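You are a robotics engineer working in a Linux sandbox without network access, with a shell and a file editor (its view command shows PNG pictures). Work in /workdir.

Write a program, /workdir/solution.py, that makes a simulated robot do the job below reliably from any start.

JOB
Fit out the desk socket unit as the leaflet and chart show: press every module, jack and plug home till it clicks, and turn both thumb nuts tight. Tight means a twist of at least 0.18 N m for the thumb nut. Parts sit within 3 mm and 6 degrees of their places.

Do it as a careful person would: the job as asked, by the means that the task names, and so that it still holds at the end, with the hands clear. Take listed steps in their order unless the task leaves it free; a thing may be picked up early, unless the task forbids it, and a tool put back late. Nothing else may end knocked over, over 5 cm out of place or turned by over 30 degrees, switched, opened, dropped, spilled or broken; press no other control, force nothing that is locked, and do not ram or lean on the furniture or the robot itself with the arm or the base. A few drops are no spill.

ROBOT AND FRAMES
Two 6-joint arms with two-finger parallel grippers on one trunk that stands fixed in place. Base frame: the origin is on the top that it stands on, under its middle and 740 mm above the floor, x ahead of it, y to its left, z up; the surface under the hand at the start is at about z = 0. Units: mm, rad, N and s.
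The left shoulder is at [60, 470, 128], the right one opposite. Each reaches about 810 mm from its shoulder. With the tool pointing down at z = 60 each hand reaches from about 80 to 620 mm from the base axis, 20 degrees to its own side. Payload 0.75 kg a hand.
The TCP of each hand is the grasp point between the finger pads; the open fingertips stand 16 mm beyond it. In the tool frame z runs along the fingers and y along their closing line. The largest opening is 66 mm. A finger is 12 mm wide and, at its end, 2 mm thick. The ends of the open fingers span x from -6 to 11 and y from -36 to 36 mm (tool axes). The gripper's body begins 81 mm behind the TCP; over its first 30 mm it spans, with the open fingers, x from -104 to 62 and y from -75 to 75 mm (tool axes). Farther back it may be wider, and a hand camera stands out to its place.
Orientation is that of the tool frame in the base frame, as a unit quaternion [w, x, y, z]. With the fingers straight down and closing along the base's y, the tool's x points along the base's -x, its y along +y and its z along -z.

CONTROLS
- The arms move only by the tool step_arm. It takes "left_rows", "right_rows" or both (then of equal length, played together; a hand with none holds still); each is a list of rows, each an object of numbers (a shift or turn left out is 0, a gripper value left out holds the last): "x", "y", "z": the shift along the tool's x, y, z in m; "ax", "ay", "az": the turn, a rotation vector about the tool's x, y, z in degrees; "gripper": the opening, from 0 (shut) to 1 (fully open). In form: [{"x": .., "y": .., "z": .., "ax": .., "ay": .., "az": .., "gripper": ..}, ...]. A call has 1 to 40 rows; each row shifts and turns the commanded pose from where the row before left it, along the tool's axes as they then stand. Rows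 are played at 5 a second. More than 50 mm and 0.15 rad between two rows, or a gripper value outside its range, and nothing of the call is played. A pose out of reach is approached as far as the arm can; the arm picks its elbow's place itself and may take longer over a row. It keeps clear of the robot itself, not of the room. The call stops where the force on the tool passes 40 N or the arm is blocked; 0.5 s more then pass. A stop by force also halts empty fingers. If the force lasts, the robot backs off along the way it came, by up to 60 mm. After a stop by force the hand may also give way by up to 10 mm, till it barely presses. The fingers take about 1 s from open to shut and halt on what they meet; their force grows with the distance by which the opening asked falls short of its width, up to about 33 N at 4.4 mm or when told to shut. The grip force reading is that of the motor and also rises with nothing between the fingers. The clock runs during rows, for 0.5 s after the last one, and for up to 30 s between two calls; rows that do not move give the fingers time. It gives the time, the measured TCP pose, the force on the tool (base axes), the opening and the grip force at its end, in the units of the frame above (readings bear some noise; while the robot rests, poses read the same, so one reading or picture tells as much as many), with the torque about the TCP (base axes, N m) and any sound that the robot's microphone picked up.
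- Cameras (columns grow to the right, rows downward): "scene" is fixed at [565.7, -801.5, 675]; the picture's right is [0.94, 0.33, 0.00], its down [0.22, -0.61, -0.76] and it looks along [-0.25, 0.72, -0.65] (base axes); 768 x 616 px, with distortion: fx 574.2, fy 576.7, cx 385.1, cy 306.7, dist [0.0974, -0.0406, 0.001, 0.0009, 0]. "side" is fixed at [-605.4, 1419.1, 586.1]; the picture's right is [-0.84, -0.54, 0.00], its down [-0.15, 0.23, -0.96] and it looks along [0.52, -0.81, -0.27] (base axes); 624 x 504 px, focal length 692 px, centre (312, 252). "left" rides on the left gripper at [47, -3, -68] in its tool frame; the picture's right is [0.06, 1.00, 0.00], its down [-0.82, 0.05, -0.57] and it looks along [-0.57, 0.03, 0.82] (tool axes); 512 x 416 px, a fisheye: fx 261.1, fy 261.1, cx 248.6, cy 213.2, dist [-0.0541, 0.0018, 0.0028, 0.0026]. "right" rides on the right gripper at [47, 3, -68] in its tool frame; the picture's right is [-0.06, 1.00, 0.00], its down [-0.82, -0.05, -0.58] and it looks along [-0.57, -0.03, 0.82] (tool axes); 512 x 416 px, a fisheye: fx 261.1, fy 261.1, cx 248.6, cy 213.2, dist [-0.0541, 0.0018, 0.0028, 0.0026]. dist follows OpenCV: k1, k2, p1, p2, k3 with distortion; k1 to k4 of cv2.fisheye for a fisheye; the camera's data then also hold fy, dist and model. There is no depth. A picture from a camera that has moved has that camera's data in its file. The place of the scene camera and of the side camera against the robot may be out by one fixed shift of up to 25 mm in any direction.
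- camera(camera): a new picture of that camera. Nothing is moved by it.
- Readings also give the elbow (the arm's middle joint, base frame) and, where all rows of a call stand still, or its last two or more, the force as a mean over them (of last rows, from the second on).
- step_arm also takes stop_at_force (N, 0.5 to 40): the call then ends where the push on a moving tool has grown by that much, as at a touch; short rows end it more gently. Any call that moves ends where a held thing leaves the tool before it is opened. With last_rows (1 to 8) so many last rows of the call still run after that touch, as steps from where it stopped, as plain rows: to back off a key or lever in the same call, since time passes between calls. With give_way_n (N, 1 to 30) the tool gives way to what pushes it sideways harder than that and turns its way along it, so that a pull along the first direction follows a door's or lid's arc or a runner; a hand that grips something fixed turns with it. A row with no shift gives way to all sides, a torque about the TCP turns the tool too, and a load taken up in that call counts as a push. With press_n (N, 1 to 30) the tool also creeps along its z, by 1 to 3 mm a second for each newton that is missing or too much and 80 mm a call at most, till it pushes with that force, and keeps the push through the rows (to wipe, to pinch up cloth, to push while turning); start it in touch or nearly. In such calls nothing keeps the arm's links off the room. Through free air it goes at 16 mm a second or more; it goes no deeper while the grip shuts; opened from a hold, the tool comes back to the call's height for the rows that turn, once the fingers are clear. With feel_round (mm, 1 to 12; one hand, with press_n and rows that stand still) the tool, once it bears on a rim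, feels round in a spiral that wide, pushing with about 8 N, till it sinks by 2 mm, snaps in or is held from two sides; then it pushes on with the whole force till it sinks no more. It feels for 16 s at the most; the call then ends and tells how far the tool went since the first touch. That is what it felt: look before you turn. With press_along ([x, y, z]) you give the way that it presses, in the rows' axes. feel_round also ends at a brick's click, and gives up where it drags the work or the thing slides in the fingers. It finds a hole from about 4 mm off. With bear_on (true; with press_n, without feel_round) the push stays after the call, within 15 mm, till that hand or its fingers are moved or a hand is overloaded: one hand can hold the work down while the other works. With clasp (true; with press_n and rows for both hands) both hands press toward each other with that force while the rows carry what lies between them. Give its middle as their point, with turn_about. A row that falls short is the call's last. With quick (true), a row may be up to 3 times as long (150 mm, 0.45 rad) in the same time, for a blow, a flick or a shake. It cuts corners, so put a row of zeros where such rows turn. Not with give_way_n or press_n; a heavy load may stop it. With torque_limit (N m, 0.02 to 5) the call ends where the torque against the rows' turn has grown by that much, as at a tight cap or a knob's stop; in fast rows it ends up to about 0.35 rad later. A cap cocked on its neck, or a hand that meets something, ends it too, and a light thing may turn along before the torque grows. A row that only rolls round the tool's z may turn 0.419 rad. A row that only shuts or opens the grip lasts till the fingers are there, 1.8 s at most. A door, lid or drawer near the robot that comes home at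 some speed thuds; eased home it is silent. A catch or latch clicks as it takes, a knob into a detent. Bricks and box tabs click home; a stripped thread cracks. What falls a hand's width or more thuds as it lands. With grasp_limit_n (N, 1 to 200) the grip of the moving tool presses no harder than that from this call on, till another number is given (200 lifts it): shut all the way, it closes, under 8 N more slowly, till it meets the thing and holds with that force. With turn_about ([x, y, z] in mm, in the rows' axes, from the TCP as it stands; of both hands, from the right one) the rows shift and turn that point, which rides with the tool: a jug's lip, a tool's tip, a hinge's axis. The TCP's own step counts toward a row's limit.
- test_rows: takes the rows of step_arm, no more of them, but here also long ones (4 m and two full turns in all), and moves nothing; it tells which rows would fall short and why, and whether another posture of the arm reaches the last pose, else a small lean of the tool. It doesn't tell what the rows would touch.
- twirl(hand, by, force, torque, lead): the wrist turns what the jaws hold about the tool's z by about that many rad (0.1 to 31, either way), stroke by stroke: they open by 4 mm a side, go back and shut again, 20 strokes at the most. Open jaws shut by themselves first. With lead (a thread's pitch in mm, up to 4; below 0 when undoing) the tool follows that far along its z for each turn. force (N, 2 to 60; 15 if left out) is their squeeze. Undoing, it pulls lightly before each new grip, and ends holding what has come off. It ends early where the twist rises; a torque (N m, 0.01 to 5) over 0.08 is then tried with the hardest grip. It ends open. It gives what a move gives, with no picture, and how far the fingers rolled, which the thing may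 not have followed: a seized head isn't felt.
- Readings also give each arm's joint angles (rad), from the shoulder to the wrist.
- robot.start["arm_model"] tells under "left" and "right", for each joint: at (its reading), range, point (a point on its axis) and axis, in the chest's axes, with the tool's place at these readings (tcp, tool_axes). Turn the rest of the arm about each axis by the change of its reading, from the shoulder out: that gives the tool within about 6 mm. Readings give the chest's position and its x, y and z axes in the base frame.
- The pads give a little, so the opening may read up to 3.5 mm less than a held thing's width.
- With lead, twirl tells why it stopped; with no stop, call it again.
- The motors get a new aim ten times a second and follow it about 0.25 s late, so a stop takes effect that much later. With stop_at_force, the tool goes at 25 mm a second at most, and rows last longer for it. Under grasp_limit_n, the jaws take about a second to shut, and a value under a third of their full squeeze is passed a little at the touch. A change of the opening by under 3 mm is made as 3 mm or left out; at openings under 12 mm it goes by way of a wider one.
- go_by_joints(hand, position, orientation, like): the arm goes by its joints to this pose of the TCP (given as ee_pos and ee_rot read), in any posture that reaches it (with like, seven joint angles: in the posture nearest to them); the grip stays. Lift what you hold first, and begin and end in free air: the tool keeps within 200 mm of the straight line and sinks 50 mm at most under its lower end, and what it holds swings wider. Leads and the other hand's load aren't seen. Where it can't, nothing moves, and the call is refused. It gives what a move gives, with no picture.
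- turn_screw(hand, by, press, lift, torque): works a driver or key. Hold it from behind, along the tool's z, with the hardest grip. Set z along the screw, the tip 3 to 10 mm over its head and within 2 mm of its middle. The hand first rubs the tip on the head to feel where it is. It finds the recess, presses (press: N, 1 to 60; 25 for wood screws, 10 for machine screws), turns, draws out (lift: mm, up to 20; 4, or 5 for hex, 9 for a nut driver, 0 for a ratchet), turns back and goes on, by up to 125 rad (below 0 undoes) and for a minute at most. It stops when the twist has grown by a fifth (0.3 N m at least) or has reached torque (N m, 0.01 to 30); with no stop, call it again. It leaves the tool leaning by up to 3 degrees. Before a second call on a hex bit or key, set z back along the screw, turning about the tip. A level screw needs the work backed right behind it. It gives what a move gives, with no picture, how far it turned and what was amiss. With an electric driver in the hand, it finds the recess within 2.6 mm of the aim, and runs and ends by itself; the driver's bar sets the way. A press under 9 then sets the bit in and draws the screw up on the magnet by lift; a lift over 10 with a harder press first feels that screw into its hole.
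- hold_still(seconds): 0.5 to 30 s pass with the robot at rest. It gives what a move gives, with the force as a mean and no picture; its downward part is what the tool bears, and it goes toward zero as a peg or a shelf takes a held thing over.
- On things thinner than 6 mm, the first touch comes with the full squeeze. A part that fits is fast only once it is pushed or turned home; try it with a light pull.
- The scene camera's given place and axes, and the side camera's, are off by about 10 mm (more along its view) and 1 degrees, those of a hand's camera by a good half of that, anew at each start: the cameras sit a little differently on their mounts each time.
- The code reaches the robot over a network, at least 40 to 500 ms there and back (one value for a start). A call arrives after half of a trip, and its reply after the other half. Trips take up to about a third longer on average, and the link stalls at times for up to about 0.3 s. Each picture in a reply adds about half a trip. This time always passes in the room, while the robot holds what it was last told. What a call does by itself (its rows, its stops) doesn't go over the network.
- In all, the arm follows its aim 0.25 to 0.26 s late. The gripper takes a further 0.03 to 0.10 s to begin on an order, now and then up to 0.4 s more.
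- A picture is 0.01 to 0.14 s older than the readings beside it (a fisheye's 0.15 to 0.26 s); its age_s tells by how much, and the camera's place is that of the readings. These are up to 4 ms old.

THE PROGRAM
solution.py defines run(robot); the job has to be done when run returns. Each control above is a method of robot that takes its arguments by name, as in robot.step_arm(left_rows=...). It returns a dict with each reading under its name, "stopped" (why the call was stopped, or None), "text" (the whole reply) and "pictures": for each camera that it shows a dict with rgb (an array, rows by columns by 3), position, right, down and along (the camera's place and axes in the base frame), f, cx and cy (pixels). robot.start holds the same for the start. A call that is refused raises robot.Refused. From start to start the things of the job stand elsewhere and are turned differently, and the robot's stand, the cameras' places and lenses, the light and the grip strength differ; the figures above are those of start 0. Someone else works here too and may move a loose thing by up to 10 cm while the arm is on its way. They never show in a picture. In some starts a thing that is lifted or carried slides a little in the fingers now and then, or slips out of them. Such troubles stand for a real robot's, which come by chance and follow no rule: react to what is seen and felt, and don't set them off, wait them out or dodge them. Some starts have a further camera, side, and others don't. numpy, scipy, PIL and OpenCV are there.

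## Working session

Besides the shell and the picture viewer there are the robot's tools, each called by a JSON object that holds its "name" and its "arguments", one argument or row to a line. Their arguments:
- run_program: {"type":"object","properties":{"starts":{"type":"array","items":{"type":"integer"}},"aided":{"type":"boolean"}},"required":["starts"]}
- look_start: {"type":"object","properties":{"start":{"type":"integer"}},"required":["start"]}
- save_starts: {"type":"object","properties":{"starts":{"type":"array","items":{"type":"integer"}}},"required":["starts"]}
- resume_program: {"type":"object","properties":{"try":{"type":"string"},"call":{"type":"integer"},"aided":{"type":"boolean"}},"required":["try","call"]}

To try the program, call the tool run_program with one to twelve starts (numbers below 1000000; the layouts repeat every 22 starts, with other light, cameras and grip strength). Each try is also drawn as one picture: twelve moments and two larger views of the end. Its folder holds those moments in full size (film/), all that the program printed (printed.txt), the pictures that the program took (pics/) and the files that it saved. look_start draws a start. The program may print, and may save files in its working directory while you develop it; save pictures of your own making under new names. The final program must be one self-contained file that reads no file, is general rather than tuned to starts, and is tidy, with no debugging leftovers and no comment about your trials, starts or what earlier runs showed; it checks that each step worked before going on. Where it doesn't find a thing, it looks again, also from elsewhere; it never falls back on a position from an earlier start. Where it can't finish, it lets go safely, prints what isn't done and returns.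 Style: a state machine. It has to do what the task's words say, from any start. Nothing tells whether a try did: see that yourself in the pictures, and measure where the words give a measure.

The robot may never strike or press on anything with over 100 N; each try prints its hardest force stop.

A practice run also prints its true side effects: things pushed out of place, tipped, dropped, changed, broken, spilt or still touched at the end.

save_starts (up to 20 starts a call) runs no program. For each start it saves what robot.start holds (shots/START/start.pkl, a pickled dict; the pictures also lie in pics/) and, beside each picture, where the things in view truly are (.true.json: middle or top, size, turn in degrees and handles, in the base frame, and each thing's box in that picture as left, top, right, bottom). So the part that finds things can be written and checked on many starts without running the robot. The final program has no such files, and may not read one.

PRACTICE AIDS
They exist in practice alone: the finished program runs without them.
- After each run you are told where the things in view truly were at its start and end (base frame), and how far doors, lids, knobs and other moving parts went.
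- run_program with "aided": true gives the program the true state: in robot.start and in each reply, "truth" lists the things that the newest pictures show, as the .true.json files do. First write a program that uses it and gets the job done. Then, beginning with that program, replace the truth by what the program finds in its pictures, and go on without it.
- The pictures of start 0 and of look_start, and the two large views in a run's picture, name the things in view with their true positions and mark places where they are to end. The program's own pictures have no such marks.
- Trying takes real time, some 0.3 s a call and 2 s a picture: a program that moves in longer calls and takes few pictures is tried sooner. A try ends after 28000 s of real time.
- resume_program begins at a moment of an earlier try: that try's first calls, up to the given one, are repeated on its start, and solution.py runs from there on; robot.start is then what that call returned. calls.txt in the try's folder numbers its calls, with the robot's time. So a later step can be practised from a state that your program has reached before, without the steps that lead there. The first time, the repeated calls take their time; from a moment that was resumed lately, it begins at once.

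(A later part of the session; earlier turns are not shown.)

```bash
cd /workdir; cat src/c_arm.py src/d_things.py
```

```text
# ---------------------------------------------------------------- the arms' geometry and its errors

SIDE = {"left": 1, "right": -1}
UPPER, FOREARM, WRIST = np.array([60.0, 0, 300]), 300.0, 199.75
JOINT_LOW = np.array([-1.12, -1.70, 0.40, -2.95, 0.22, -3.0])
JOINT_HIGH = np.array([1.32, 1.17, 2.65, 2.95, 2.10, 3.0])
USUAL = np.array([0.6, 0.3, 1.3, 0, 1.5, 0])
ERROR_SD = np.r_[np.radians([1.0, 1.0, 1.0, 2.0, 2.0, 2.0]), np.radians([0.01, 0.1, 0.15, 0.4, 0.5, 1.0]), np.radians([0.2] * 6),
                 [4, 4, 4], np.radians([0.5] * 3), [3, 3, 3], np.radians([0.45] * 3)]


def shoulder(hand):
    return np.array([60.0, 470.0 * SIDE[hand], 128.0])


def links(hand, q):
    """The poses of the upper arm, the forearm and the tool, for an arm without errors."""
    s, q = -SIDE[hand], np.moveaxis(q, -1, 0)
    upper = pose(shoulder(hand), rot_z(s * q[0]) @ rot_y(q[1]))
    forearm = upper @ pose(UPPER, rot_y(q[2]) @ rot_z(s * q[3]))
    return upper, forearm, forearm @ pose(EZ * FOREARM, rot_y(q[4])) @ pose(EZ * WRIST, rot_z(s * q[5]))


def forward(hand, q):
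    return links(hand, q)[2]


def chain(hand, q):
    """A point on each joint's axis, the axes, and the tool's pose."""
    s, (upper, forearm, T) = -SIDE[hand], links(hand, q)
    foot, elbow, wrist = upper[:3, 3], forearm[:3, 3], T[:3, 3] - WRIST * T[:3, 2]
    return (np.array([foot, foot, elbow, wrist, wrist, wrist]),
            np.array([s * EZ, upper[:3, 1], upper[:3, 1], s * forearm[:3, 2], forearm[:3, 1], s * T[:3, 2]]), T)


def backward(hand, T):
    """The joint angles (elbow up, wrist bent down) for tool poses; NaN where out of reach."""
    s = -SIDE[hand]
    w = T[..., :3, 3] - T[..., :3, 2] * WRIST - shoulder(hand)
    upper, offset = math.hypot(UPPER[0], UPPER[2]), math.atan2(UPPER[0], UPPER[2])
    c = ((w * w).sum(-1) - upper ** 2 - FOREARM ** 2) / (2 * upper * FOREARM)
    bend, swing = np.arccos(np.where(np.abs(c) > 1, np.nan, c)), np.arctan2(w[..., 1], w[..., 0])
    lean = np.arctan2(norm(w[..., :2], axis=-1), w[..., 2]) - np.arctan2(FOREARM * np.sin(bend), upper + FOREARM * c)
    M = rot_y(-lean - bend) @ rot_z(-swing) @ T[..., :3, :3]
    return np.stack([s * swing, lean - offset, bend + offset, s * np.arctan2(M[..., 1, 2], M[..., 0, 2]),
                     np.arccos(np.clip(M[..., 2, 2], -1, 1)), s * np.arctan2(M[..., 2, 1], -M[..., 2, 0])], -1)


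def strain(q):
    """A cost for joints near their ends; infinite beyond them."""
    room = np.nan_to_num(np.minimum(q - JOINT_LOW, JOINT_HIGH - q), nan=-1)
    cost = 3 * np.exp(-np.maximum(room, 0) / (0.03, 0.05, 0.06, 0.1, 0.1, 0.08)).sum(-1)
    return np.where(room.min(-1) > 0, cost + 0.1 * np.nan_to_num(q[..., 3]) ** 2, np.inf)


def weight_torques(points, axes, T):
    """Roughly what the arm's own weight asks of each joint, in N m."""
    centres = np.array([0.3 * points[1] + 0.7 * points[2], 0.45 * points[2] + 0.55 * points[3], apply(T, (-10, 0, -110))])
    loads = np.array([0.8, 1.0, 0.9]) * 9.81e-3 * (np.arange(6)[:, None] <= (1, 2, 5))
    levers = (loads[:, :, None] * (centres - points[:, None])).sum(1)
    return levers[:, 0] * axes[:, 1] - levers[:, 1] * axes[:, 0]


class Geometry:
    """Where an arm's camera and fingers truly are at given joint readings.

    The errors are each joint's offset, sag and scale, the stand's shift and turn, and those of the camera's mount.
    eye is the camera's pose against the fingers, as the camera itself sees them."""

    def __init__(self, hand, mount):
        self.hand, self.given_mount, self.eye = hand, mount, mount
        self.set_errors(np.zeros(len(ERROR_SD)))

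    def set_errors(self, x):
        self.errors = x
        self.stand = nudged(pose(shoulder(self.hand)), x[18:24]) @ pose(-shoulder(self.hand))
        self.mount = nudged(self.given_mount, x[24:30])
        self.fingers = self.mount @ inv(self.eye)

    def joint_error(self, q):
        x = self.errors
        return x[:6] + x[6:12] * weight_torques(*chain(self.hand, q)) + x[12:18] * (q - USUAL)

    def tool(self, q):
        return self.stand @ forward(self.hand, q + self.joint_error(q)) @ self.fingers

    def rough_links(self, q):
        upper, forearm, T = links(self.hand, q + self.errors[:6] + self.errors[12:18] * (q - USUAL))
        return self.stand @ upper, self.stand @ forearm, self.stand @ T @ self.fingers

    def rough_joints(self, T):
        q = backward(self.hand, inv(self.stand) @ T @ inv(self.fingers)) - self.errors[:6]
        return q - self.errors[12:18] * (q - USUAL)

    def joints(self, T):
        """The readings that put the tool at T; NaN where out of reach."""
        q = backward(self.hand, inv(self.stand) @ T @ inv(self.fingers))
        return q - self.joint_error(q - self.joint_error(q - self.errors[:6]))

    def slopes(self, q, about):
        """The tool's pose, and how each error nudges a thing that rides with the camera at the point about."""
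        load = weight_torques(*chain(self.hand, q))
        points, axes, T = chain(self.hand, q + self.joint_error(q))
        points, axes, T = apply(self.stand, points), axes @ self.stand[:3, :3].T, self.stand @ T

        def turning(axes, points):
            return np.vstack([np.cross(axes, about - points).T, axes.T])

        joints, tool_axes = turning(axes, points), T[:3, :3].T
        return T, np.hstack([joints, joints * load, joints * (q - USUAL), np.eye(6)[:, :3], turning(np.eye(3), points[0]),
                             np.vstack([tool_axes.T, np.zeros((3, 3))]), turning(tool_axes, (T @ self.mount)[:3, 3])])


def loosened(information, lever, shift, turn):
    """The information on a pose that remains if the camera, at lever from it, is unsure by shift (mm) and turn (degrees)."""
    carry = np.eye(6)
    carry[:3, 3:] = np.cross(np.eye(3), -np.asarray(lever, float)).T
    spread = carry @ np.linalg.inv(firm(shift, turn)) @ carry.T
    return np.linalg.inv(np.linalg.inv(information + 1e-6 * np.eye(6)) + spread)


class Calibration:
    """Learns the errors of both arms, and at first the unit's place, from views of the unit."""

    def __init__(self, geometries, unit_pose):
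        self.geometries, self.unit, self.unit_free = geometries, unit_pose, True
        self.sightings = {hand: [] for hand in HANDS}

    def add(self, view, fit):
        information = loosened(fit.information * 0.25, view.T[:3, 3] - fit.T[:3, 3], 0.2, 0.06)
        kept = self.sightings[view.hand]
        kept.append((view.q, inv(view.T) @ fit.T, information))
        if len(kept) > 50:
            del kept[12]

    def solve(self, rounds=1):
        n = len(ERROR_SD)
        for _ in range(rounds):
            H = np.diag(np.r_[1 / ERROR_SD ** 2, 1 / ERROR_SD ** 2, np.full(3, 1e-4 if self.unit_free else 1e12)])
            g = -H @ np.r_[self.geometries["left"].errors, self.geometries["right"].errors, 0, 0, 0]
            for k, hand in enumerate(HANDS):
                geometry, own = self.geometries[hand], np.r_[k * n:k * n + n, 2 * n:2 * n + 3]
                for q, seen, information in self.sightings[hand]:
                    T, J = geometry.slopes(q, self.unit[:3, 3])
                    J = np.c_[J, -np.eye(6)[:, (0, 1, 5)]]
                    r = difference(self.unit, T @ geometry.mount @ seen)
                    trust = 1 / (1 + r @ information @ r / 40)
                    H[np.ix_(own, own)] += J.T @ information @ J * trust
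                    g[own] += J.T @ information @ r * trust
            step = np.linalg.solve(H, g)
            for k, hand in enumerate(HANDS):
                self.geometries[hand].set_errors(self.geometries[hand].errors + step[k * n:k * n + n])
            self.unit = nudged(self.unit, np.r_[step[-3:-1], 0, 0, 0, step[-1]])


# ---------------------------------------------------------------- the gripper

OPENING = 66.0
TIP = np.array([2.5, 0, 14.5])


def finger_section(z, width):
    """The x and y that a finger spans at a given z of the tool."""
    back = TIP[2] - z
    inner = width / 2 + 0.1 * back
    return (-2.7 - 0.366 * min(back, 66), 7.7 + 0.19 * back if back < 54 else 26.0,
            inner, inner + min(2.0 + 0.32 * max(back, 0), 16.5))


def finger_shape(width):
    """The edges of both fingers that the hand's own camera sees."""
    shape = Shape(1.5)
    for side in (-1, 1):
        def at(x, z, out=0.0):
            return x, side * (width / 2 + 1.51 - 0.1 * z + out), z

        for a, b in (((7.6, 14.5), (-2.6, 14.5)), ((-2.6, 14.5), (-25.3, -47.6)), ((1.2, -3.9), (9.2, -44.7)),
                     ((9.2, -44.7), (18.1, -54.1)), ((15.8, -57.2), (-0.9, -57.1)), ((7.6, 14.5, 1.9), (13.2, -14.8, 9.8))):
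            shape.edge(at(*a), at(*b), -side * EY)
        for x in (10.8, -1.3, -13.4):
            shape.outline([at(x + math.cos(a), -63.4 + math.sin(a)) for a in np.arange(8) * math.pi / 4], -side * EY)
    shape.solid((0, 0, -201), (1, 1, -200))
    return shape.done()


BODY_BOXES = np.array([[(-26, -76, -112), (26, 76, -77)], [(-106, -24, -138), (-56, 24, -81)], [(-60, -26, -132), (-20, 26, -97)],
                       [(24, -10, -92), (62, 10, -64)], [(-40, -36, -170), (28, 36, -105)], [(-36, -36, -232), (36, 36, -165)]], float)


def surface(box, pitch):
    """Points on the faces of a box."""
    axes = [np.linspace(lo, hi, int((hi - lo) / pitch) + 2) for lo, hi in box.T]
    grid = np.stack(np.meshgrid(*axes), -1).reshape(-1, 3)
    return grid[((grid == box[0]) | (grid == box[1])).any(1)]


def finger_corners(width, levels):
    """The eight corners of each piece of the two fingers, cut at the levels."""
    pieces = []
    for side, pair in itertools.product((-1, 1), zip(levels, levels[1:])):
        sections = [finger_section(z, width) for z in pair]
        pieces.append([(sections[k][i], side * sections[k][2 + j], pair[k]) for i, j, k in np.ndindex(2, 2, 2)])
    return np.array(pieces)


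def mask_own_fingers(view, mount, width):
    """Strike out the pixels that the hand's own fingers fill."""
    levels = (14.5, 4, -8, -20, -30, -39, -40, -56, -75)
    for side in (-1, 1):
        for pair in zip(levels, levels[1:]):
            rings = []
            for z in pair:
                x0, x1, y0, y1 = finger_section(z, width)
                rings.append(surface(np.array([(x0, y0, z), (x1, y1 + 1, z)]), 8) * (1, side, 1))
            hull = cv2.convexHull(np.round(view.pixels(apply(inv(mount), np.concatenate(rings)))).astype(np.int32))
            cv2.fillConvexPoly(view.free, hull, 0)
            cv2.polylines(view.free, [hull], True, 0, 4)


# ---------------------------------------------------------------- the unit and its parts, in the unit's axes

HOUSING_TOP, BAY, PITCH = 38.0, 44.3, 48.0
RACK_X, RACK_TOP = -110.0, 23.8
STUD_Y, STUD_TOP = 186.2, 62.1
FRAME_X = 100.0
MODULE_TOP, JACK_TOP = HOUSING_TOP + 12, HOUSING_TOP + 23


def bay_y(number):
    return PITCH * (4 - number)


def unit_shape():
    """The housing, the rack and the frame's stand, which are screwed to the table."""
    shape = Shape(3)
    shape.block(60, 405.2, 0, HOUSING_TOP, skip=("-z",), solid=False)
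    shape.solid((-30, -202.6, 0), (30, 202.6, 4))
    for number in range(1, 8):
        shape.rectangle(0, bay_y(number), HOUSING_TOP, BAY, BAY)
        if number < 7:
            shape.solid((-30, bay_y(number + 1) + BAY / 2, 0), (30, bay_y(number) - BAY / 2, HOUSING_TOP))
    for side in (-1, 1):
        for lo, hi in (((BAY / 2, -202.6, 0), (30, 202.6, HOUSING_TOP)), ((-30, bay_y(1) + BAY / 2, 0), (30, 202.6, HOUSING_TOP)),
                       ((-12, 202, 0), (12, 226, 5))):
            shape.solid(*np.sort(np.array([lo, hi]) * (side, side, 1), axis=0))
        shape.solid(*np.sort(np.array([(RACK_X - 12, 245 * side, 0), (RACK_X + 12, 269 * side, 5)]), axis=0))
        shape.cylinder(0, side * STUD_Y, HOUSING_TOP, STUD_TOP, 4.8, rims=(1,))
    shape.solid((FRAME_X - 26, -172, 0), (FRAME_X + 26, 172, 5))
    for side in (-1, 1):
        shape.solid((FRAME_X - 26, side * 135 - 7, 0), (FRAME_X + 26, side * 135 + 7, 12))
        shape.solid((FRAME_X - 12, side * 184 - 12, 0), (FRAME_X + 12, side * 184 + 12, 5))
    shape.box((RACK_X - 16, -245, 0), (RACK_X + 16, 245, RACK_TOP), skip=("-z",))
    for k in range(4):
        shape.rectangle(RACK_X, 75 + 50 * k, RACK_TOP, 15.6, 16.9)
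    shape.rectangle(RACK_X, -30, RACK_TOP, 5.6, 14.5)
    for y in (-132.8, -151.8, -207.8, -226.8):
        shape.circle(RACK_X, y, RACK_TOP, 5.5)
    return shape.done()


def solid_shape(boxes):
    """A shape that only stands in the way."""
    shape = Shape(1000)
    for lo, hi in boxes:
        shape.box(lo, hi)
    return shape.done()


def board_shape(width, length):
    """A leaning board: x runs up its face and z stands out of it."""
    shape = Shape(4)
    shape.edge((0, -width / 2, 0), (0, width / 2, 0), EZ)
    for side in (-1, 1):
        shape.edge((0, side * width / 2, 0), (length * 0.6, side * width / 2, 0), EZ)
    shape.solid((-2, -width / 2 - 3, -120), (length, width / 2 + 3, 3), inset=4)
    return shape.done()


def frame_shape():
    shape = Shape(3)
    shape.block(58.2, 406, 0, 10, skip=("-z",), solid=False)
    shape.rectangle(0, 0, 10, 47.9, 336)
    for side in (-1, 1):
        shape.circle(0, side * STUD_Y, 10, 6, weight=2)
        for lo, hi in (((24, -203, 0), (29.1, 203, 10)), ((-29.1, 168, 0), (29.1, 203, 10))):
            shape.solid(*np.sort(np.array([lo, hi]) * (side, side, 1), axis=0))
    return shape.done()


def module_shape(face):
    shape = Shape(2.5)
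    shape.block(42.7, 42.7, 2, 30, skip=("+z",), solid=False)
    shape.solid((-21.4, -21.4, 0), (21.4, 21.4, 30))
    shape.block(46.8, 46.8, 30, 42)
    x, y, sx, sy = {"socket": (0, 9.5, 4.6, 4.6), "usb": (11.5, 0, 5.1, 12.5), "carrier": (11.5, 0, 15.3, 16.8),
                    "rocker": (0, 0, 23.4, 16.6), "blank": (0, 0, 0, 0)}[face]
    grid = level_shifts(15, 1.2) + (0, 0, 42)
    beyond = (np.abs(np.abs(grid[:, :2]) - (x, y)) - (sx / 2, sy / 2)).max(1)
    shape.face, shape.marked = grid[np.abs(beyond - 0.3) > 1.5], beyond[np.abs(beyond - 0.3) > 1.5] < 0
    for side in (-1, 1):
        if face == "socket":
            shape.circle(0, y * side, 42, sx)
        elif face in ("usb", "carrier"):
            shape.rectangle(x * side, 0, 42, sx, sy)
    if face == "socket":
        shape.circle(0, 0, 42, 38.2, weight=0.6)
    if face == "rocker":
        shape.rectangle(0, 0, 45.5, sx, sy, 0.4)
        shape.solid((-sx / 2, -sy / 2, 42), (sx / 2, sy / 2, 48), inset=2.9)
        shape.face[shape.marked, 2], shape.rocker = 45.5, True
    return shape.done()


def jack_shape(port):
    shape = Shape(1.5)
    shape.block(13.9, 15.6, 1, 18, skip=("+z", "-z"), solid=False)
    shape.block(13.9, 15.6, 0, 3, skip=("+z",), radius=1, solid=False)
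    shape.solid((-7, -7.8, 0), (7, 7.8, 18), inset=0.5)
    shape.block(17.8, 20.7, 18, 28.8)
    if len(port) == 2:
        shape.rectangle(0, 0, 28.8, *port)
    else:
        shape.circle(0, 0, 28.8, *port)
    return shape.done()


def dongle_shape(tongue, body, radius):
    """tongue and body are each (thickness, width, height of the upper end)."""
    shape = Shape(1.5)
    shape.block(*tongue[:2], 0, tongue[2], skip=("+z",))
    shape.block(*body[:2], tongue[2], body[2], radius=radius)
    return shape.done()


def with_pins(shape, length):
    for y in (-9.5, 9.5):
        shape.cylinder(0, y, 1.5, length, 3.7, rims=())
        shape.edge((0, y - 1, 0), (0, y + 1, 0), EX, -EX)
        shape.solid((-1, y - 1, 0), (1, y + 1, 2))
    return shape.done()


def charger_shape():
    shape = Shape(2)
    shape.block(22.6, 35.8, 19.5, 62.8, radius=3)
    return with_pins(shape, 19.5)


def plug_shape():
    shape = Shape(2)
    shape.cylinder(0, 0, 17.9, 20.5, 35.7)
    shape.block(5.8, 23.6, 19, 35, skip=("-z",), radius=1.5)
    return with_pins(shape, 17.9)


def nut_shape():
    shape = Shape(1.5)
    shape.cylinder(0, 0, 1.5, 13.8, 24.7)
    shape.circle(0, 0, 13.8, 6.1, weight=2)
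    shape.solid((-8, -8, 0), (8, 8, 2))
    return shape.done()


UNIT = unit_shape()
BOARDS = ((board_shape(420, 310), 215), (board_shape(340, 220), -210))
BOARD_LEAN = rad(59)
```

```bash
cd /workdir; cat src/e_parts.py src/e_rcontrol.py src/f_room.py
```

```text
# ---------------------------------------------------------------- the job's things

def tipped(axis, degrees):
    return rot(axis, rad(degrees))


UPRIGHT, OVERTURNED = np.eye(3), tipped(0, 180)


class Thing:
    """One loose part.

    rests are the ways that it can lie, the usual one first; turns is how often it looks alike in a full turn about its z."""

    def __init__(self, name, shape, colour, rests, turns=2):
        self.name, self.shape, self.colour, self.rests, self.turns = name, shape, colour, rests, turns
        self.pose, self.slot, self.firm, self.merit = None, None, False, 0.0

    def resting(self, R):
        """Its pose when it lies in the way R with its middle over the origin."""
        return pose(np.r_[-(R @ self.shape.middle)[:2], -(self.shape.corners @ R[2]).min()], R)

    @property
    def middle(self):
        return apply(self.pose, self.shape.middle)


def make_things():
    things = []
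    for name, face, colour in (("switch", "rocker", "black"), ("white socket", "socket", "white"), ("red socket", "socket", "red"),
                               ("charging module", "usb", "grey"), ("black carrier", "carrier", "black"),
                               ("white carrier", "carrier", "white"), ("blank module", "blank", "grey")):
        things.append(Thing(name, module_shape(face), colour, (UPRIGHT, tipped(0, 86), tipped(1, 86), OVERTURNED), 4 if face == "blank" else 2))
    for colour, port in (("purple", (4.8, 14.5)), ("green", (6.0,)), ("yellow", (11, 12)), ("orange", (11, 12))):
        things.append(Thing(colour + " jack", jack_shape(port), colour, (tipped(1, 84), tipped(0, 82), UPRIGHT, OVERTURNED)))
    things.append(Thing("top frame", frame_shape(), None, (UPRIGHT,)))
    things[-1].firm = True
    for name in ("left nut", "right nut"):
        things.append(Thing(name, nut_shape(), "yellow", (UPRIGHT, tipped(0, 90)), 24))
    flat = (tipped(1, 90), tipped(0, 90), OVERTURNED)
    things.append(Thing("safety plug", plug_shape(), "yellow", (UPRIGHT, tipped(1, 48), tipped(1, 135), tipped(0, 70), OVERTURNED)))
    things.append(Thing("charger", charger_shape(), "black", flat))
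    things.append(Thing("memory stick", dongle_shape((4.3, 11.5, 9), (9, 18, 49), 2), "red", flat))
    things[-1].slot = pose((RACK_X, 20, 15))
    things.append(Thing("receiver", dongle_shape((4.3, 11.5, 10), (8, 15.8, 31), 2), "white", flat))
    things.append(Thing("video dongle", dongle_shape((4.2, 14, 9), (12, 28, 69), 2), "black", flat))
    things[-1].slot = pose((RACK_X, -80, 15))
    return things


# ---------------------------------------------------------------- moving the arms

class Trouble(Exception):
    """A step did not go as it should."""


def friction(hand, q):
    """How far each joint hangs from its command, and how far it trails it when it moves (rad)."""
    load = weight_torques(*chain(hand, q))[1]
    return np.array([0, 1 + 2 * load, 7, 0, 0, 0]) / 1000, np.array([2.3, 2 + 1.3 * abs(load), 8.5, 2, 3, 2.3]) / 1000


class Arm:
    """One arm: its readings, and the command that it is believed to hold."""

    def __init__(self, hand, start):
        self.hand = hand
        self.offset, self.offset_sums = np.zeros(6), (np.eye(6) * 0.02, np.zeros(6))
        self.read(start)
        self.geometry = Geometry(hand, inv(forward(hand, self.q)) @ View(start["pictures"][hand]).T)
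        self.command = self.q.copy()
        self.load, self.grasp = None, None

    def read(self, reply):
        angles = np.delete(reply[self.hand + "_joint angles"], 2)
        self.reading = pose(reply[self.hand + "_ee_pos"], forward(self.hand, angles)[:3, :3])
        self.q = backward(self.hand, shifted(self.reading, self.offset[:3] + self.reading[:3, :3] @ self.offset[3:]))
        self.width, self.squeeze = reply[self.hand + "_width"], reply[self.hand + "_finger_force"]
        self.force, self.torque = np.array(reply[self.hand + "_ft_force"]), np.array(reply[self.hand + "_torque"])

    def read_picture(self, view):
        """Take the finer pose that comes with a picture, and learn how the plain readings differ from it."""
        T = view.T @ inv(self.geometry.given_mount)
        self.q = backward(self.hand, T)
        A, gap = np.c_[np.eye(3), T[:3, :3]], T[:3, 3] - self.reading[:3, 3]
        if norm(gap - A @ self.offset) < 4:
            self.offset_sums = self.offset_sums[0] + A.T @ A, self.offset_sums[1] + A.T @ gap
            self.offset = np.linalg.solve(*self.offset_sums)

    @property
    def tool(self):
        return self.geometry.tool(self.q)

    def joints(self, T):
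        q = self.geometry.joints(T)
        if np.isnan(q).any():
            raise Trouble("a pose is out of reach")
        return q

    def line(self, A, B, step=10.0):
        """Joint angles along the straight way between two tool poses."""
        d = difference(B, A)
        n = max(1, math.ceil(max(norm(d[:3]) / step, norm(d[3:]) / (step * 0.006))))
        return [self.joints(nudged(A, d * i / n)) for i in range(1, n + 1)]

    def through(self, stops):
        """Joint angles, closely spaced, from here through the stops."""
        way = [self.q]
        for stop in stops:
            way += list(np.linspace(way[-1], stop, 2 + int(np.abs((stop - way[-1]) * (1, 1, 1, 0.5, 0.5, 0.3)).max() / 0.025))[1:])
        return np.array(way)

    def paced(self, way, gaps):
        """One set of joint angles a row along a way: slower at both ends and where the gaps to other things are small."""
        T = forward(self.hand, way)
        lengths = np.maximum(norm(np.diff(T[:, :3, 3], axis=0), axis=1) / 38, norm(np.diff(T[:, :3, :3], axis=0), axis=(1, 2)) / 0.18)
        along = np.r_[0, np.cumsum(lengths / np.clip(np.minimum(gaps[1:], gaps[:-1]) / 24, 0.25, 1) + 1e-6)]
        steps = np.r_[0.6, np.ones(max(0, math.ceil(along[-1] - 1.45))), 0.6, 0.25]
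        marks = np.cumsum(steps) / steps.sum() * along[-1]
        return list(np.array([np.interp(marks, along, column) for column in way.T]).T)

    def commands(self, way, rest=1, relax=True):
        """The commands that make the joints follow a way despite their friction, ending with that friction relaxed."""
        lean, last, out = np.zeros(6), self.q, []
        for q in way:
            lean = np.clip(lean + (q - last) / 0.0015, -1, 1)
            hang, trail = friction(self.hand, q)
            out.append(q - hang + trail * lean)
            last = q
        return out + out[-1:] * rest + [last - hang] * relax

    def rows(self, commands):
        """Rows of step_arm that lead through the commands; a step too long for one row is split."""
        rows, here = [], forward(self.hand, self.command)
        for command in commands:
            goal = forward(self.hand, command)
            d = difference(goal, here)
            n = max(1, math.ceil(norm(d[:3]) / 49), math.ceil(norm(d[3:]) / 0.148))
            for _ in range(n):
                then = nudged(here, d / n)
                step = inv(here) @ then
                rows.append(dict(zip(("x", "y", "z", "ax", "ay", "az"),
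                                     np.r_[step[:3, 3] / 1000, np.degrees(log_rot(step[:3, :3]))].tolist())))
                here = then
        self.command = commands[-1] if commands else self.command
        return rows


class Body:
    """The robot's calls, with both arms' readings kept up to date."""

    def __init__(self, robot):
        self.robot = robot
        self.arms = {hand: Arm(hand, robot.start) for hand in HANDS}
        self.text, self.stopped, self.time = "", None, robot.start["t"]

    def call(self, name, **arguments):
        try:
            reply = getattr(self.robot, name)(**arguments)
        except self.robot.Refused as refusal:
            raise Trouble(f"the robot refused: {refusal}") from None
        for arm in self.arms.values():
            arm.read(reply)
        self.text, self.stopped, self.time = self.text + reply["text"], reply["stopped"], reply["t"]
        return reply

    def play(self, commands, widths=None, **options):
        """Play each arm's commands together. Returns whether all ran to their end."""
        rows = {arm: arm.rows(own) for arm, own in commands.items()}
        count = max(map(len, rows.values()))
        for arm, own in rows.items():
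            own += [{"x": 0.0} for _ in range(count - len(own))]
            if widths and arm in widths:
                own[0]["gripper"] = min(1.0, widths[arm] / OPENING)
        self.text = ""
        for i in range(0, count, 40):
            self.call("step_arm", **{arm.hand + "_rows": own[i:i + 40] for arm, own in rows.items()}, **options)
            if self.stopped or "out of reach" in self.text:
                for arm in rows:
                    arm.command = arm.q.copy()
                return False
        return True

    def follow(self, ways, widths=None, rest=1, **options):
        """Follow ways through free air, and learn from where the arms come to rest."""
        if not self.play({arm: arm.commands(way, rest) for arm, way in ways.items()}, widths, **options):
            raise Trouble(f"a move was cut short: {self.stopped or 'out of reach'}")
        for arm, way in ways.items():
            arm.command = arm.command + arm.q - way[-1]

    def look(self, arm):
        view = View(self.robot.camera(camera=arm.hand)["pictures"][arm.hand])
        geometry = arm.geometry
        arm.read_picture(view)
        view.hand, view.q, view.opening, view.tool = arm.hand, arm.q, arm.width, arm.tool
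        view.T = view.tool @ geometry.eye
        view.unmasked = view.free.copy()
        mask_own_fingers(view, geometry.eye, arm.width)
        return view


# ---------------------------------------------------------------- clearance between solids

class Hulls:
    """Convex pieces that move together, each given by eight corners, with a margin to keep round each."""

    def __init__(self, corners, margins):
        self.corners, self.margins = corners, np.broadcast_to(margins, len(corners))
        cube = corners.reshape(-1, 2, 2, 2, 3)
        faces = [np.take(cube, side, axis) for axis in (1, 2, 3) for side in (0, 1)]
        self.normals = unit(np.stack([np.cross(f[:, 1, 1] - f[:, 0, 0], f[:, 1, 0] - f[:, 0, 1]) for f in faces], 1))
        self.edges = unit(np.stack([(faces[k + 1] - faces[k]).sum((1, 2)) for k in (0, 2, 4)], 1))
        self.centres = corners.mean(1)
        self.radii = norm(corners - self.centres[:, None], axis=2).max(1) + self.margins

    def __add__(self, other):
        return Hulls(np.concatenate([self.corners, other.corners]), np.r_[self.margins, other.margins])


class Blocks:
    """Boxes that stand in the way, from a list of (boxes, pose, margin)."""

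    def __init__(self, groups):
        self.back = np.concatenate([inv(T @ pose(boxes.mean(1))) for boxes, T, _ in groups])
        self.half = np.concatenate([(boxes[:, 1] - boxes[:, 0]) / 2 for boxes, _, _ in groups])
        self.margins = np.concatenate([np.broadcast_to(margin, len(boxes)) for boxes, _, margin in groups])


def box_distance(local, half):
    return norm(np.maximum(np.abs(local) - half, 0), axis=-1)


def clearance(hulls, poses, blocks, enough):
    """For each pose of the hulls, the least gap to the blocks (negative when they overlap), up to enough."""
    out = np.full(len(poses), float(enough))
    for first in range(0, len(poses), 40):
        T = poses[first:first + 40]
        centres = hulls.centres @ T[:, :3, :3].transpose(0, 2, 1) + T[:, None, :3, 3]
        middle = centres.mean((0, 1))
        span = (norm(centres - middle, axis=2) + hulls.radii).max()
        near = np.flatnonzero(box_distance(apply(blocks.back, middle), blocks.half) - blocks.margins < span + enough)
        local = (centres @ blocks.back[near, :3, :3].reshape(-1, 3).T).reshape(centres.shape[:2] + (-1, 3)) + blocks.back[near, :3, 3]
        n, p, b = np.nonzero(box_distance(local, blocks.half[near]) - blocks.margins[near] - hulls.radii[:, None] < enough)
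        b = near[b]
        M = blocks.back[b] @ T[n]
        R = M[:, :3, :3].transpose(0, 2, 1)
        across = np.cross((hulls.edges[p] @ R)[:, :, None], np.eye(3)).reshape(-1, 9, 3)
        axes = np.concatenate([np.broadcast_to(np.eye(3), R.shape), hulls.normals[p] @ R, unit(across + 1e-6)], 1)
        along = (hulls.corners[p] @ R + M[:, None, :3, 3]) @ axes.transpose(0, 2, 1)
        gaps = (np.maximum(along.min(1), -along.max(1)) - (np.abs(axes) @ blocks.half[b][:, :, None])[..., 0]).max(1)
        np.minimum.at(out, first + n, gaps - hulls.margins[p] - blocks.margins[b])
    return out


def gripper_hulls(width):
    fingers = finger_corners(width, (TIP[2] + 0.5, 2, -15, -31, -55, -81))
    return Hulls(np.concatenate([fingers, box_corners(BODY_BOXES)]), np.r_[(0, 0, 0.3, 1, 2) * 2, np.full(len(BODY_BOXES), 5)])


def gripper_boxes(width):
    fingers = finger_corners(width, (TIP[2] + 0.5, 9, 2, -7, -18, -31, -45, -62, -81))
    return np.concatenate([np.stack([fingers.min(1), fingers.max(1)], 1), BODY_BOXES])


def shape_hulls(shape, T, margin=0.0):
    return Hulls(apply(T, box_corners(shape.boxes)), margin)


UPPER_BOXES = np.array([[(-22, -32, -25), (22, 32, 322)], [(-22, -32, 278), (80, 32, 322)]], float)
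FOREARM_BOXES = np.array([[(-28, -34, -20), (28, 34, 200)], [(-38, -38, 200), (38, 38, 325)]], float)
FOREARM_HULLS = Hulls(box_corners(FOREARM_BOXES), 8)
UPPER_BLOCKS = Blocks([(UPPER_BOXES, pose(), 12)])


def round_boxes(radius, z0, z1):
    """Boxes that together cover an upright cylinder."""
    return np.array([[(-radius * u, -radius * v, z0), (radius * u, radius * v, z1)] for u, v in ((1, 0.45), (0.8, 0.8), (0.45, 1))])


TABLE = (np.array([[(-2000, -2000, -500), (2000, 2000, 0)]], float), pose(), 0)
TRUNK = [(solid_shape(np.concatenate([round_boxes(53, 0, 48), round_boxes(35, 48, 108)])), pose()),
         (solid_shape(round_boxes(30, 0, 600)), pose((0, 0, 90), rot_y(rad(-18))))]
TRUNK += [(solid_shape(np.concatenate([round_boxes(107, 0, 10), round_boxes(73, 10, 85), round_boxes(58, 85, 160),
                                       [[(-200, -55, 0), (-70, 55, 75)]]])), pose(shoulder(hand) * (1, 1, 0))) for hand in HANDS]


class Room:
    """What is known of the table: the unit, the furniture round it and the things of the job."""

    def __init__(self, things):
        self.unit, self.things = pose((320, 0, 0)), things
        self.furniture, self.table_tints, self.scores = [], {}, []
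        self.unexplored = [(np.array([[(-50, -620, 0), (700, 620, 88)], [(480, -450, 0), (700, 480, 130)],
                                      [(530, -450, 0), (700, 480, 210)]], float), pose(), 0)]

    def shapes(self, without=()):
        """(shape, pose) of everything whose place is known, but for what the hands hold."""
        return [(UNIT, self.unit)] + TRUNK + self.furniture + [(t.shape, t.pose) for t in self.things if t.pose is not None and t not in without]

    def blocks(self, without=(), more=()):
        return Blocks([TABLE] + self.unexplored + [(shape.boxes, T, 0) for shape, T in self.shapes(without)] + list(more))
```

```bash
cd /workdir; cat src/g_move.py src/h_find.py src/h_survey.py solution.py
```

```text
# ---------------------------------------------------------------- getting about

ROOMY = 24


def park_pose(hand):
    return pose((270, 420 * SIDE[hand], 220), DOWN)


def arm_gaps(arm, q, hulls, blocks, enough=ROOMY):
    """The clearance of the hand and the forearm at each of many joint angles."""
    upper, forearm, tool = arm.geometry.rough_links(q)
    return np.minimum.reduce([clearance(hulls, tool, blocks, enough), clearance(FOREARM_HULLS, forearm, blocks, enough),
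                              clearance(hulls, inv(upper) @ tool, UPPER_BLOCKS, enough)])


class Mover(Body):
    """Moves the arms round what is known of the room."""

    def __init__(self, robot, room):
        super().__init__(robot)
        self.room = room

    def other(self, arm):
        return next(a for a in self.arms.values() if a is not arm)

    def hulls(self, arm, width=None):
        hulls = gripper_hulls(arm.width)
        if width is not None and abs(width - arm.width) > 3:
            hulls += gripper_hulls(width)
        return hulls + shape_hulls(arm.load.shape, arm.grasp, 1.0) if arm.load else hulls

    def blocks(self, arm, without=()):
        """All that is in an arm's way, the other arm too."""
        other = self.other(arm)
        upper, forearm, _ = other.geometry.rough_links(other.q)
        more = [(UPPER_BOXES, upper, 10), (FOREARM_BOXES, forearm, 10), (gripper_boxes(other.width), other.tool, 3)]
        if other.load:
            more.append((other.load.shape.boxes, other.tool @ other.grasp, 0))
        return self.room.blocks(without, more)

    def routes(self, arm, goal):
        """Ways to the goal, from the direct one to those that go high and round."""
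        def rise(T, height):
            lift = height - T[2, 3]
            stops = arm.geometry.rough_joints(shifted(T, np.outer(np.arange(1, 5) / 4, EZ * max(lift, 0))))
            return list(stops[np.isfinite(strain(stops))]) if lift > 0 else []

        def withdrawal(T):
            stop = arm.geometry.rough_joints(T @ pose((0, 0, -45)))
            return ([stop], T @ pose((0, 0, -45))) if np.isfinite(strain(stop)) else ([], T)

        here, there, end = arm.tool, goal, arm.joints(goal)
        yield [end]
        for height in (90, 125, 170, 230):
            yield rise(here, height) + rise(there, height)[::-1] + [end]
        (out, here), (into, there) = withdrawal(here), withdrawal(there)
        middles = [[]] + [[arm.joints(pose((x, y * SIDE[arm.hand], 260), DOWN))] for x, y in ((300, 200), (300, 420), (230, 100))]
        for middle, height in itertools.product(middles, (150, 240)):
            yield out + rise(here, height) + middle + rise(there, height)[::-1] + into + [end]

    def route(self, arm, goal, width=None):
        """The rows' joint angles for the first way that is clear, or else for the clearest."""
        hulls, blocks, best = self.hulls(arm, width), self.blocks(arm), (-np.inf, None, None)
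        for stops in self.routes(arm, goal):
            way = arm.through(stops)
            gaps = arm_gaps(arm, way, hulls, blocks)
            along = np.r_[0, np.cumsum(norm(np.diff(forward(arm.hand, way)[:, :3, 3], axis=0), axis=1))]
            wanted = np.minimum(15, np.minimum(gaps[0] + 0.12 * along, gaps[-1] + 0.12 * (along[-1] - along)) - 1)
            merit = (gaps - wanted).min()
            if merit > best[0]:
                best = merit, way, gaps
            if merit >= 0:
                break
        _, way, gaps = best
        if gaps.min() < min(gaps[0] - 2, gaps[-1] - 2, 3):
            raise Trouble("no clear way")
        return arm.paced(way, gaps)

    def travel(self, arm, goal, width=None):
        self.follow({arm: self.route(arm, goal, width)}, None if width is None else {arm: width})

    def park(self, arm):
        if norm(arm.tool[:3, 3] - park_pose(arm.hand)[:3, 3]) > 40:
            self.travel(arm, park_pose(arm.hand))

    def vantage(self, arm, target, distance, taken=(), slant_cost=1.0):
        """A tool pose from which the hand's camera sees a point well, unlike the views already taken, and its cost."""
        slants = [(0, 0)] + [(rad(slant), azimuth) for slant in (15, 30, 45) for azimuth in circle_steps(30)]
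        R = np.concatenate([rot_z(azimuth) @ rot_y(slant) @ DOWN @ rot_z(circle_steps(30)) for slant, azimuth in slants])
        places = target - R[:, :, 2] * distance
        tools = pose(places, R @ rot_x(rad(-10))) @ inv(arm.geometry.eye)
        q = arm.geometry.rough_joints(tools)
        cost = strain(q) + slant_cost * (angle_to(R[:, :, 2], -EZ) / 25) ** 2 + 0.1 * np.nan_to_num(np.abs(q - arm.q)).sum(1)
        for view in taken:
            cost += 3 * np.exp(-(angle_to(-R[:, :, 2], unit(view.T[:3, 3] - target)) / 25) ** 2)
            cost += 2 * np.exp(-(np.nan_to_num((q - view.q) * (1, 1, 1, 1.5, 1.5, 0.8)) ** 2).sum(1)) * (view.hand == arm.hand)
        best = np.argsort(cost)[:80]
        best = best[np.isfinite(cost[best])]
        best = best[arm_gaps(arm, q[best], self.hulls(arm, OPENING), self.room.blocks()) > 12]
        return (tools[best[0]], cost[best[0]]) if len(best) else (None, np.inf)


# ---------------------------------------------------------------- finding things in pictures

GRID = 4.0
GROUND = np.stack(np.meshgrid(np.arange(-70, 640, GRID), np.arange(-660, 661, GRID), [0.0], indexing="ij"), -1)[:, :, 0]


def terrain(points, shapes):
    """The height of what is known under points of the table."""
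    height = np.zeros(points.shape[:-1])
    for shape, T in shapes:
        if T[2, 2] > 0.99:
            local = apply(inv(T), points)[..., :2]
            for lo, hi in shape.boxes:
                inside = ((local > lo[:2]) & (local < hi[:2])).all(-1)
                height[inside] = np.maximum(height[inside], T[2, 3] + hi[2])
    return height


def shown(view, points, others):
    """Which points the view shows."""
    out = view.is_free(view.project(points))
    out[out] = ~hidden(view, points[out], others)
    return out


def read_table(view, room):
    """Note the table's tint in a view: all colours are told against it."""
    points = level_shifts(220, 12, 480) + (230, 0, 1)
    points = points[norm(points - view.T[:3, 3], axis=1) < 380]
    points = points[shown(view, points, room.shapes())]
    if len(points) > 40:
        room.table_tints[view.hand] = np.median(tints(view, view.project(points)), 0)
    view.table = room.table_tints[view.hand]


def good_views(views, point, others, count):
    """The nearest views that show a point, from unlike sides."""
    around = point + np.array([(0, 0, 0), (9, 0, 3), (-9, 0, 3), (0, 9, 3), (0, -9, 3)])
    costs = {}
    for view in views:
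        if norm(view.T[:3, 3] - point) < 420:
            share = shown(view, around, others).mean()
            if share > 0.3:
                costs[view] = norm(view.T[:3, 3] - point) / share ** 0.7 * (1 + (norm(view.project(point) - view.centre) / 330) ** 4)
    chosen = []
    while costs and len(chosen) < count:
        chosen.append(min(costs, key=costs.get))
        side = unit(chosen[-1].T[:3, 3] - point)
        costs = {v: c * (1 + 0.3 * math.exp(-(angle_to(unit(v.T[:3, 3] - point), side) / 25) ** 2))
                 for v, c in costs.items() if v is not chosen[-1]}
    return chosen


class Votes:
    """Over the table: how much the views agree that there is something of each colour at a height above what is known."""

    def __init__(self, views, others, height):
        self.ground = terrain(GROUND, others)
        points = GROUND + EZ * (self.ground[..., None] + height)
        self.maps = {name: np.zeros(self.ground.shape) for name in COLOURS}
        total = np.full(self.ground.shape, 0.05)
        for view in views:
            distance = norm(points - view.T[:3, 3], axis=2)
            seen = distance < 420
            seen[seen] = shown(view, points[seen], others)
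            weight = (250 / np.maximum(distance[seen], 150)) ** 3
            total[seen] += weight
            for name, share in colour_shares(view, view.project(points[seen])).items():
                self.maps[name][seen] += share * weight
        for name in self.maps:
            self.maps[name] /= total
        self.covered = total > 0.6

    def spots(self, colour, size, count, taken):
        """The likeliest places, apart from those taken, for a thing of a colour and about a size: points on what it would lie on."""
        votes = self.maps[colour] * np.where(self.ground > 0, 0.5 if colour in NEUTRAL else 1, 1)
        for shape, T in taken:
            hull = cv2.convexHull(np.round((apply(T, shape.corners)[:, 1::-1] - GROUND[0, 0, 1::-1]) / GRID).astype(np.int32))
            cv2.fillConvexPoly(votes, hull, 0)
            cv2.polylines(votes, [hull], True, 0, 3)
        inner = cv2.GaussianBlur(votes, (0, 0), size / 4 / GRID)
        rating = inner - 0.9 * cv2.GaussianBlur(votes, (0, 0), size / 1.3 / GRID)
        peaks = np.argwhere((rating == cv2.dilate(rating, np.ones((7, 7)))) & (rating > 0.07))
        peaks = peaks[np.argsort(-rating[tuple(peaks.T)])][:count]
        return [GROUND[i, j] + EZ * np.median(self.ground[max(i - 1, 0):i + 2, max(j - 1, 0):j + 2]) for i, j in peaks]


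def face_error(view, shape, T, others):
    """How far the holes and marks of a module's face are from what the view shows, and how much the view counts."""
    squareness = T[:3, 2] @ unit(view.T[:3, 3] - apply(T, shape.face[0]))
    if squareness < 0.5:
        return 0.0, 0.0
    seen = shown(view, apply(T, shape.face), others)
    if seen.mean() < 0.7:
        return 0.0, 0.0
    tint = tints(view, view.project(apply(T, shape.face[seen])))
    off = tint - np.median(tint[~shape.marked[seen]], 0)
    red = np.clip((off[:, 0] - 0.25) / 0.15, 0, 1)
    dark = np.clip((-off[:, 2] - 0.25) / 0.15, 0, 1) * (1 - red)
    marks, others = (red, dark) if shape.rocker else (dark, red)
    return (np.abs(marks - shape.marked[seen]) + others).mean(), squareness ** 8


def merit_of(views, thing, T, others):
    """How well a thing at T explains the views (0 to 1): by its edges, its colour inside and not outside, and its face."""
    shape, merits, weights, faces = thing.shape, [0.0], [3.0], [(0.0, 0.01)]
    for view in views:
        own = fit_shape([view], shape, T, firm(0.7, 0.2), others, reaches=(3,), most=200)
        inner = apply(own.T, shape.inner)
        inner = view.project(inner[shown(view, inner, others)])
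        if own.seen < 8 or len(inner) < 10:
            continue
        outline = view.project(apply(own.T, shape.corners))
        ways = rot_z(circle_steps(10))[:, :2, 0]
        ring = outline[(outline @ ways.T).argmax(0)] + 3.5 * ways
        ring = np.concatenate([ring * k + np.roll(ring, 1, 0) * (1 - k) for k in (0.2, 0.5, 0.8)])
        shares, outside = colour_shares(view, inner), colour_shares(view, ring)[thing.colour]
        inside = shares[thing.colour] + shape.rocker * shares["red"]
        if DBG2: print('   %.2f in %.2f out %.2f seen %d'%(own.score,inside.mean(),(outside * view.is_free(ring)).mean(),own.seen),np.median(tints(view,inner)-view.table,0))
        merits.append(0.5 * own.score + 0.5 * min(inside.mean() / 0.6, 1) - 0.25 * (outside * view.is_free(ring)).mean())
        weights.append(own.seen)
        if shape.face is not None:
            faces.append(face_error(view, shape, own.T, others))
    errors, counts = np.transpose(faces)
    return np.average(merits, weights=weights) - 1.5 * np.average(errors, weights=counts)


def about_middle(information, thing, T):
    """Firmness that is given for the thing's middle, for its origin."""
    carry = np.eye(6)
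    carry[:3, 3:] = np.cross(np.eye(3), T[:3, :3] @ thing.shape.middle).T
    return carry.T @ information @ carry


def settle(views, thing, starts, others, reaches=(6, 4, 2.5)):
    """Fit a thing from several starts, as lying flat or, where that is clearly better, as leaning. Sets the fit's merit."""
    fits = []
    for start in starts:
        flat = fit_shape(views, thing.shape, start, about_middle(firm((5, 5, 0.4), (0.7, 0.7, 10)), thing, start), others, reaches, most=200)
        leaning = fit_shape(views, thing.shape, flat.T, about_middle(firm(4, 9), thing, start), others, reaches, start, most=200)
        fit = leaning if leaning.score > flat.score + 0.04 else flat
        fit.merit = merit_of(views, thing, fit.T, others) - 0.02 * (fit is leaning)
        fits.append(fit)
    return max(fits, key=lambda fit: fit.merit)


SURE, LIKELY = 0.7, 0.5


LEANS = [np.eye(3)] + [tipped(axis, degrees) for axis in (0, 1) for degrees in (-12, 12)]


def examine(views, thing, spot, others, usual):
    """The best fit of a thing that lies about a spot, in its usual way or else in any other."""
    views, best, shape = good_views(views, spot + EZ * 12, others, 4), Fit(None), thing.shape
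    others = [(s, T) for s, T in others if norm(apply(T, s.middle) - spot) < s.radius + 130]
    for R in (thing.rests[:1] if usual else thing.rests) if views else ():
        span = 360 / thing.turns if abs(R[2, 2]) > 0.99 else 360
        yaws = pose(spot, rot_z(rad(np.arange(0, span, 12.0 if span > 20 else span))))
        poses = [T @ thing.resting(lean @ R) for T in yaws for lean in (LEANS[:1] if usual or shape.face is not None else LEANS)]
        fit = settle(views, thing, best_starts(views[:3], shape, poses, level_shifts(8 + shape.radius / 6, 2.5), 3 if usual else 5, others, 100), others)
        if shape.face is not None and fit.merit > 0:
            fit = max(fit, settle(views, thing, [fit.T @ pose(R=tipped(2, 90))], others), key=lambda f: f.merit)
        fit.merit -= 0.02 * (R is not thing.rests[0])
        best = max(best, fit, key=lambda f: f.merit)
    return best


def find_things(views, things, room, usual, hints=()):
    """Give a pose to those of the things that the views show, where that is better than the one they have."""
    fixed, votes = room.shapes([t for t in room.things if not t.firm]), {}
    for thing in things:
        if thing.slot is not None:
            T, others = room.unit @ thing.slot, room.shapes([thing])
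            fit = settle(good_views(views, apply(T, thing.shape.middle), others, 4), thing, [T], others)
            if fit.merit > SURE - 0.1:
                thing.pose, thing.merit = fit.T, max(fit.merit, SURE)
    for large, colour in itertools.product((True, False), COLOURS):
        group = [t for t in things if t.merit < SURE and t.colour == colour and (t.shape.face is not None) == large]
        if not group:
            continue
        if large not in votes:
            votes[large] = Votes(views, fixed, 36 if large else 6)
        taken = [(t.shape, t.pose) for t in room.things if t.pose is not None and not t.firm and t not in group]
        spots = votes[large].spots(colour, 45 if large else min(t.shape.radius for t in group) * 1.2, len(group) + 3, taken)
        others, rated = room.shapes(group), [(t.merit, t.pose, t) for t in group if t.pose is not None]
        for spot, as_usual in [(spot, True) for spot in hints if not large] + [(spot, usual) for spot in spots]:
            fits = [(examine(views, t, spot, others, as_usual), t) for t in group]
            rated += [(fit.merit, fit.T, t) for fit, t in fits if fit.merit > LIKELY]
            if sum(merit > SURE for merit, _, _ in share_out(rated)) == len(group):
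                break
        for thing in group:
            thing.pose, thing.merit = None, 0.0
        for merit, T, thing in share_out(rated):
            thing.pose, thing.merit = T, merit
        DBG.append(rated)


DBG = []; DBG2 = []


def share_out(rated):
    """Of (merit, pose, thing), the best, with no thing twice and no two in one place."""
    kept = []
    for merit, T, thing in sorted(rated, key=lambda r: -r[0] - r[2].shape.radius / 300):
        middle = apply(T, thing.shape.middle)
        if all(thing is not t and norm(middle - apply(S, t.shape.middle)) > 0.5 * (t.shape.radius + thing.shape.radius) for _, S, t in kept):
            kept.append((merit, T, thing))
    return kept


def find_boards(views, room):
    """The two boards that lean behind the frame."""
    room.furniture = []
    for shape, y in BOARDS:
        T = room.unit @ pose((190, y, 1), rot_y(-BOARD_LEAN))
        near = [v for v in views if shown(v, apply(T, shape.points), room.shapes()).mean() > 0.35]
        near = sorted(near, key=lambda v: norm(v.T[:3, 3] - T[:3, 3]))[:5]
        starts = best_starts(near, shape, turned(T, T[:3, 3], np.arange(-14, 15, 2)), level_shifts(60, 4), 8, room.shapes(), 60, 12)
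        fit = best_fit(near, shape, starts, firm((10, 10, 1), (0.5, 2, 4)), room.shapes(), reaches=(8, 5, 3), most=150)
        room.furniture.append((shape, fit.T if fit.score > 0.4 else shifted(T, -40 * EX)))
        room.scores.append(fit.score)


def find_frame(views, frame, room, around, reach, turn):
    frame.pose, others = None, room.shapes([frame])
    near = [v for y in (-140, 140) for v in good_views(views, apply(around, (0, y, 14)), others, 2)]
    starts = best_starts(near, frame.shape, turned(around, around[:3, 3], np.arange(-turn, turn + 1, 2)), level_shifts(reach, 3), 4, others, 90)
    fit = best_fit(near, frame.shape, starts, firm((8, 8, 4), (3, 3, 3)), others, reaches=(8, 5, 3, 2), most=300)
    frame.merit = fit.score
    if fit.score > LIKELY:
        frame.pose = fit.T


# ---------------------------------------------------------------- getting to know the arms and the table

CALIBRATION_SIGHTS = ((-30, 150, 200), (-40, 60, 190), (-20, 170, 190), (-50, 0, 200), (-10, -40, 190), (-70, 120, 190))
SURVEY_POINTS = ((250, 40), (430, 40), (440, 250), (440, 470), (260, 470), (250, 260), (90, 290), (100, 100))


def search(view, shape, T, reach, turn, others=()):
    """Find a large shape that is up to reach (mm) and turn (degrees) from T."""
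    index = seen_points(view, shape, T, others, most=160)
    if len(index) < 30:
        return Fit(T)
    middle, steps = apply(T, shape.points[index]).mean(0), np.arange(-(reach // 15), reach // 15 + 1) * 15
    found = [scan(view, shape, pose(middle + (dx, dy, 0), rot_z(rad(a))) @ pose(-middle) @ T, index, 10)
             for a in np.arange(-turn, turn + 1, 3) for dx in steps for dy in steps]
    starts = []
    for _, start in sorted(found, key=lambda f: -f[0]):
        if len(starts) < 4 + reach // 15 and all(norm(apply(start @ inv(T), middle) - apply(s @ inv(T), middle)) > 5 for s in starts):
            starts.append(start)
    return max((fit_shape([view], shape, start, firm(30, 6), others, reaches=(10, 7, 5, 3, 2)) for start in starts), key=lambda f: f.score)


def see_fingers(views, geometry):
    """The camera's pose against the fingers, from views with the same opening."""
    fingers, kept = finger_shape(views[0].opening), [(v.T, v.free) for v in views]
    for view in views:
        view.T, view.free = geometry.mount, view.unmasked
    fit = max((fit_shape(views, fingers, pose(shift), firm(4, 0.6), reaches=(9, 5, 3, 2), anchor=pose())
               for shift in ((0, 0, 0), (0, 0, 3), (0, 0, -3), (2, 0, 0), (-2, 0, 0), (0, 2, 0), (0, -2, 0))), key=lambda f: f.score)
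    for view, (T, free) in zip(views, kept):
        view.T, view.free = T, free
    return inv(fit.T) @ geometry.mount, fit.score
import sys; sys.path.insert(0,'/workdir/exp')
from lib import *
def run(robot):
    room=Room([]); m=Mover(robot,room); out=open('log.txt','w'); views=[]
    p=lambda *a: print('%.0f %.1f'%(m.time,time.process_time()),*a,file=out,flush=True)
    cal=Calibration({h:a.geometry for h,a in m.arms.items()},room.unit)
    try:
        for arm in m.arms.values(): m.park(arm)
        for n,(hand,arm) in enumerate(m.arms.items()):
            g=SIDE[hand]; own=[]
            for k in range(7):
                if k==0: T=pose((270,70*g,200),DOWN)
                else:
                    x,y,d=CALIBRATION_SIGHTS[k-1]; T,c=m.vantage(arm,apply(room.unit,(x,y*g,30)),d,own,.3)
                    if T is None: p('skip',k); continue
                m.travel(arm,T,OPENING); v=m.look(arm); f=search(v,UNIT,room.unit,(105,60)[n] if not own else 30 if len(own)<3 else 15,6); del v.maps
                v.tag='cal'; own.append(v); views.append(v); d=difference(f.T,room.unit)
                p(hand,k,'%.2f'%f.score,arm.q,d[:3],np.degrees(d[3:]))
                if f.score>.5: cal.add(v,f); cal.solve(3); room.unit=cal.unit
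            eye,score=see_fingers(own[:3],arm.geometry); arm.geometry.eye=eye; cal.solve(1); p('fingers %.2f'%score,arm.geometry.fingers[:3,3],np.degrees(log_rot(arm.geometry.fingers[:3,:3])))
            for x,y in SURVEY_POINTS:
                T,c=m.vantage(arm,np.array([x,y*g,0.]),235)
                if T is None: p('none',x,y); continue
                m.travel(arm,T,OPENING); v=m.look(arm); v.tag='survey'; views.append(v)
                f=fit_shape([v],UNIT,room.unit,firm(3,.7)); d=difference(f.T,room.unit); p(hand,x,y,'cost %.1f %.2f %d'%(c,f.score,f.seen),d[:3],np.degrees(d[3:]))
                if f.score>.5 and f.seen>60: cal.add(v,f); cal.solve(1); room.unit=cal.unit
            m.park(arm)
        p('unit',room.unit[:3,3])
    finally:
        pickle.dump(dict(views=[pack(v) for v in views],cal=cal),open('survey.pkl','wb'))
```

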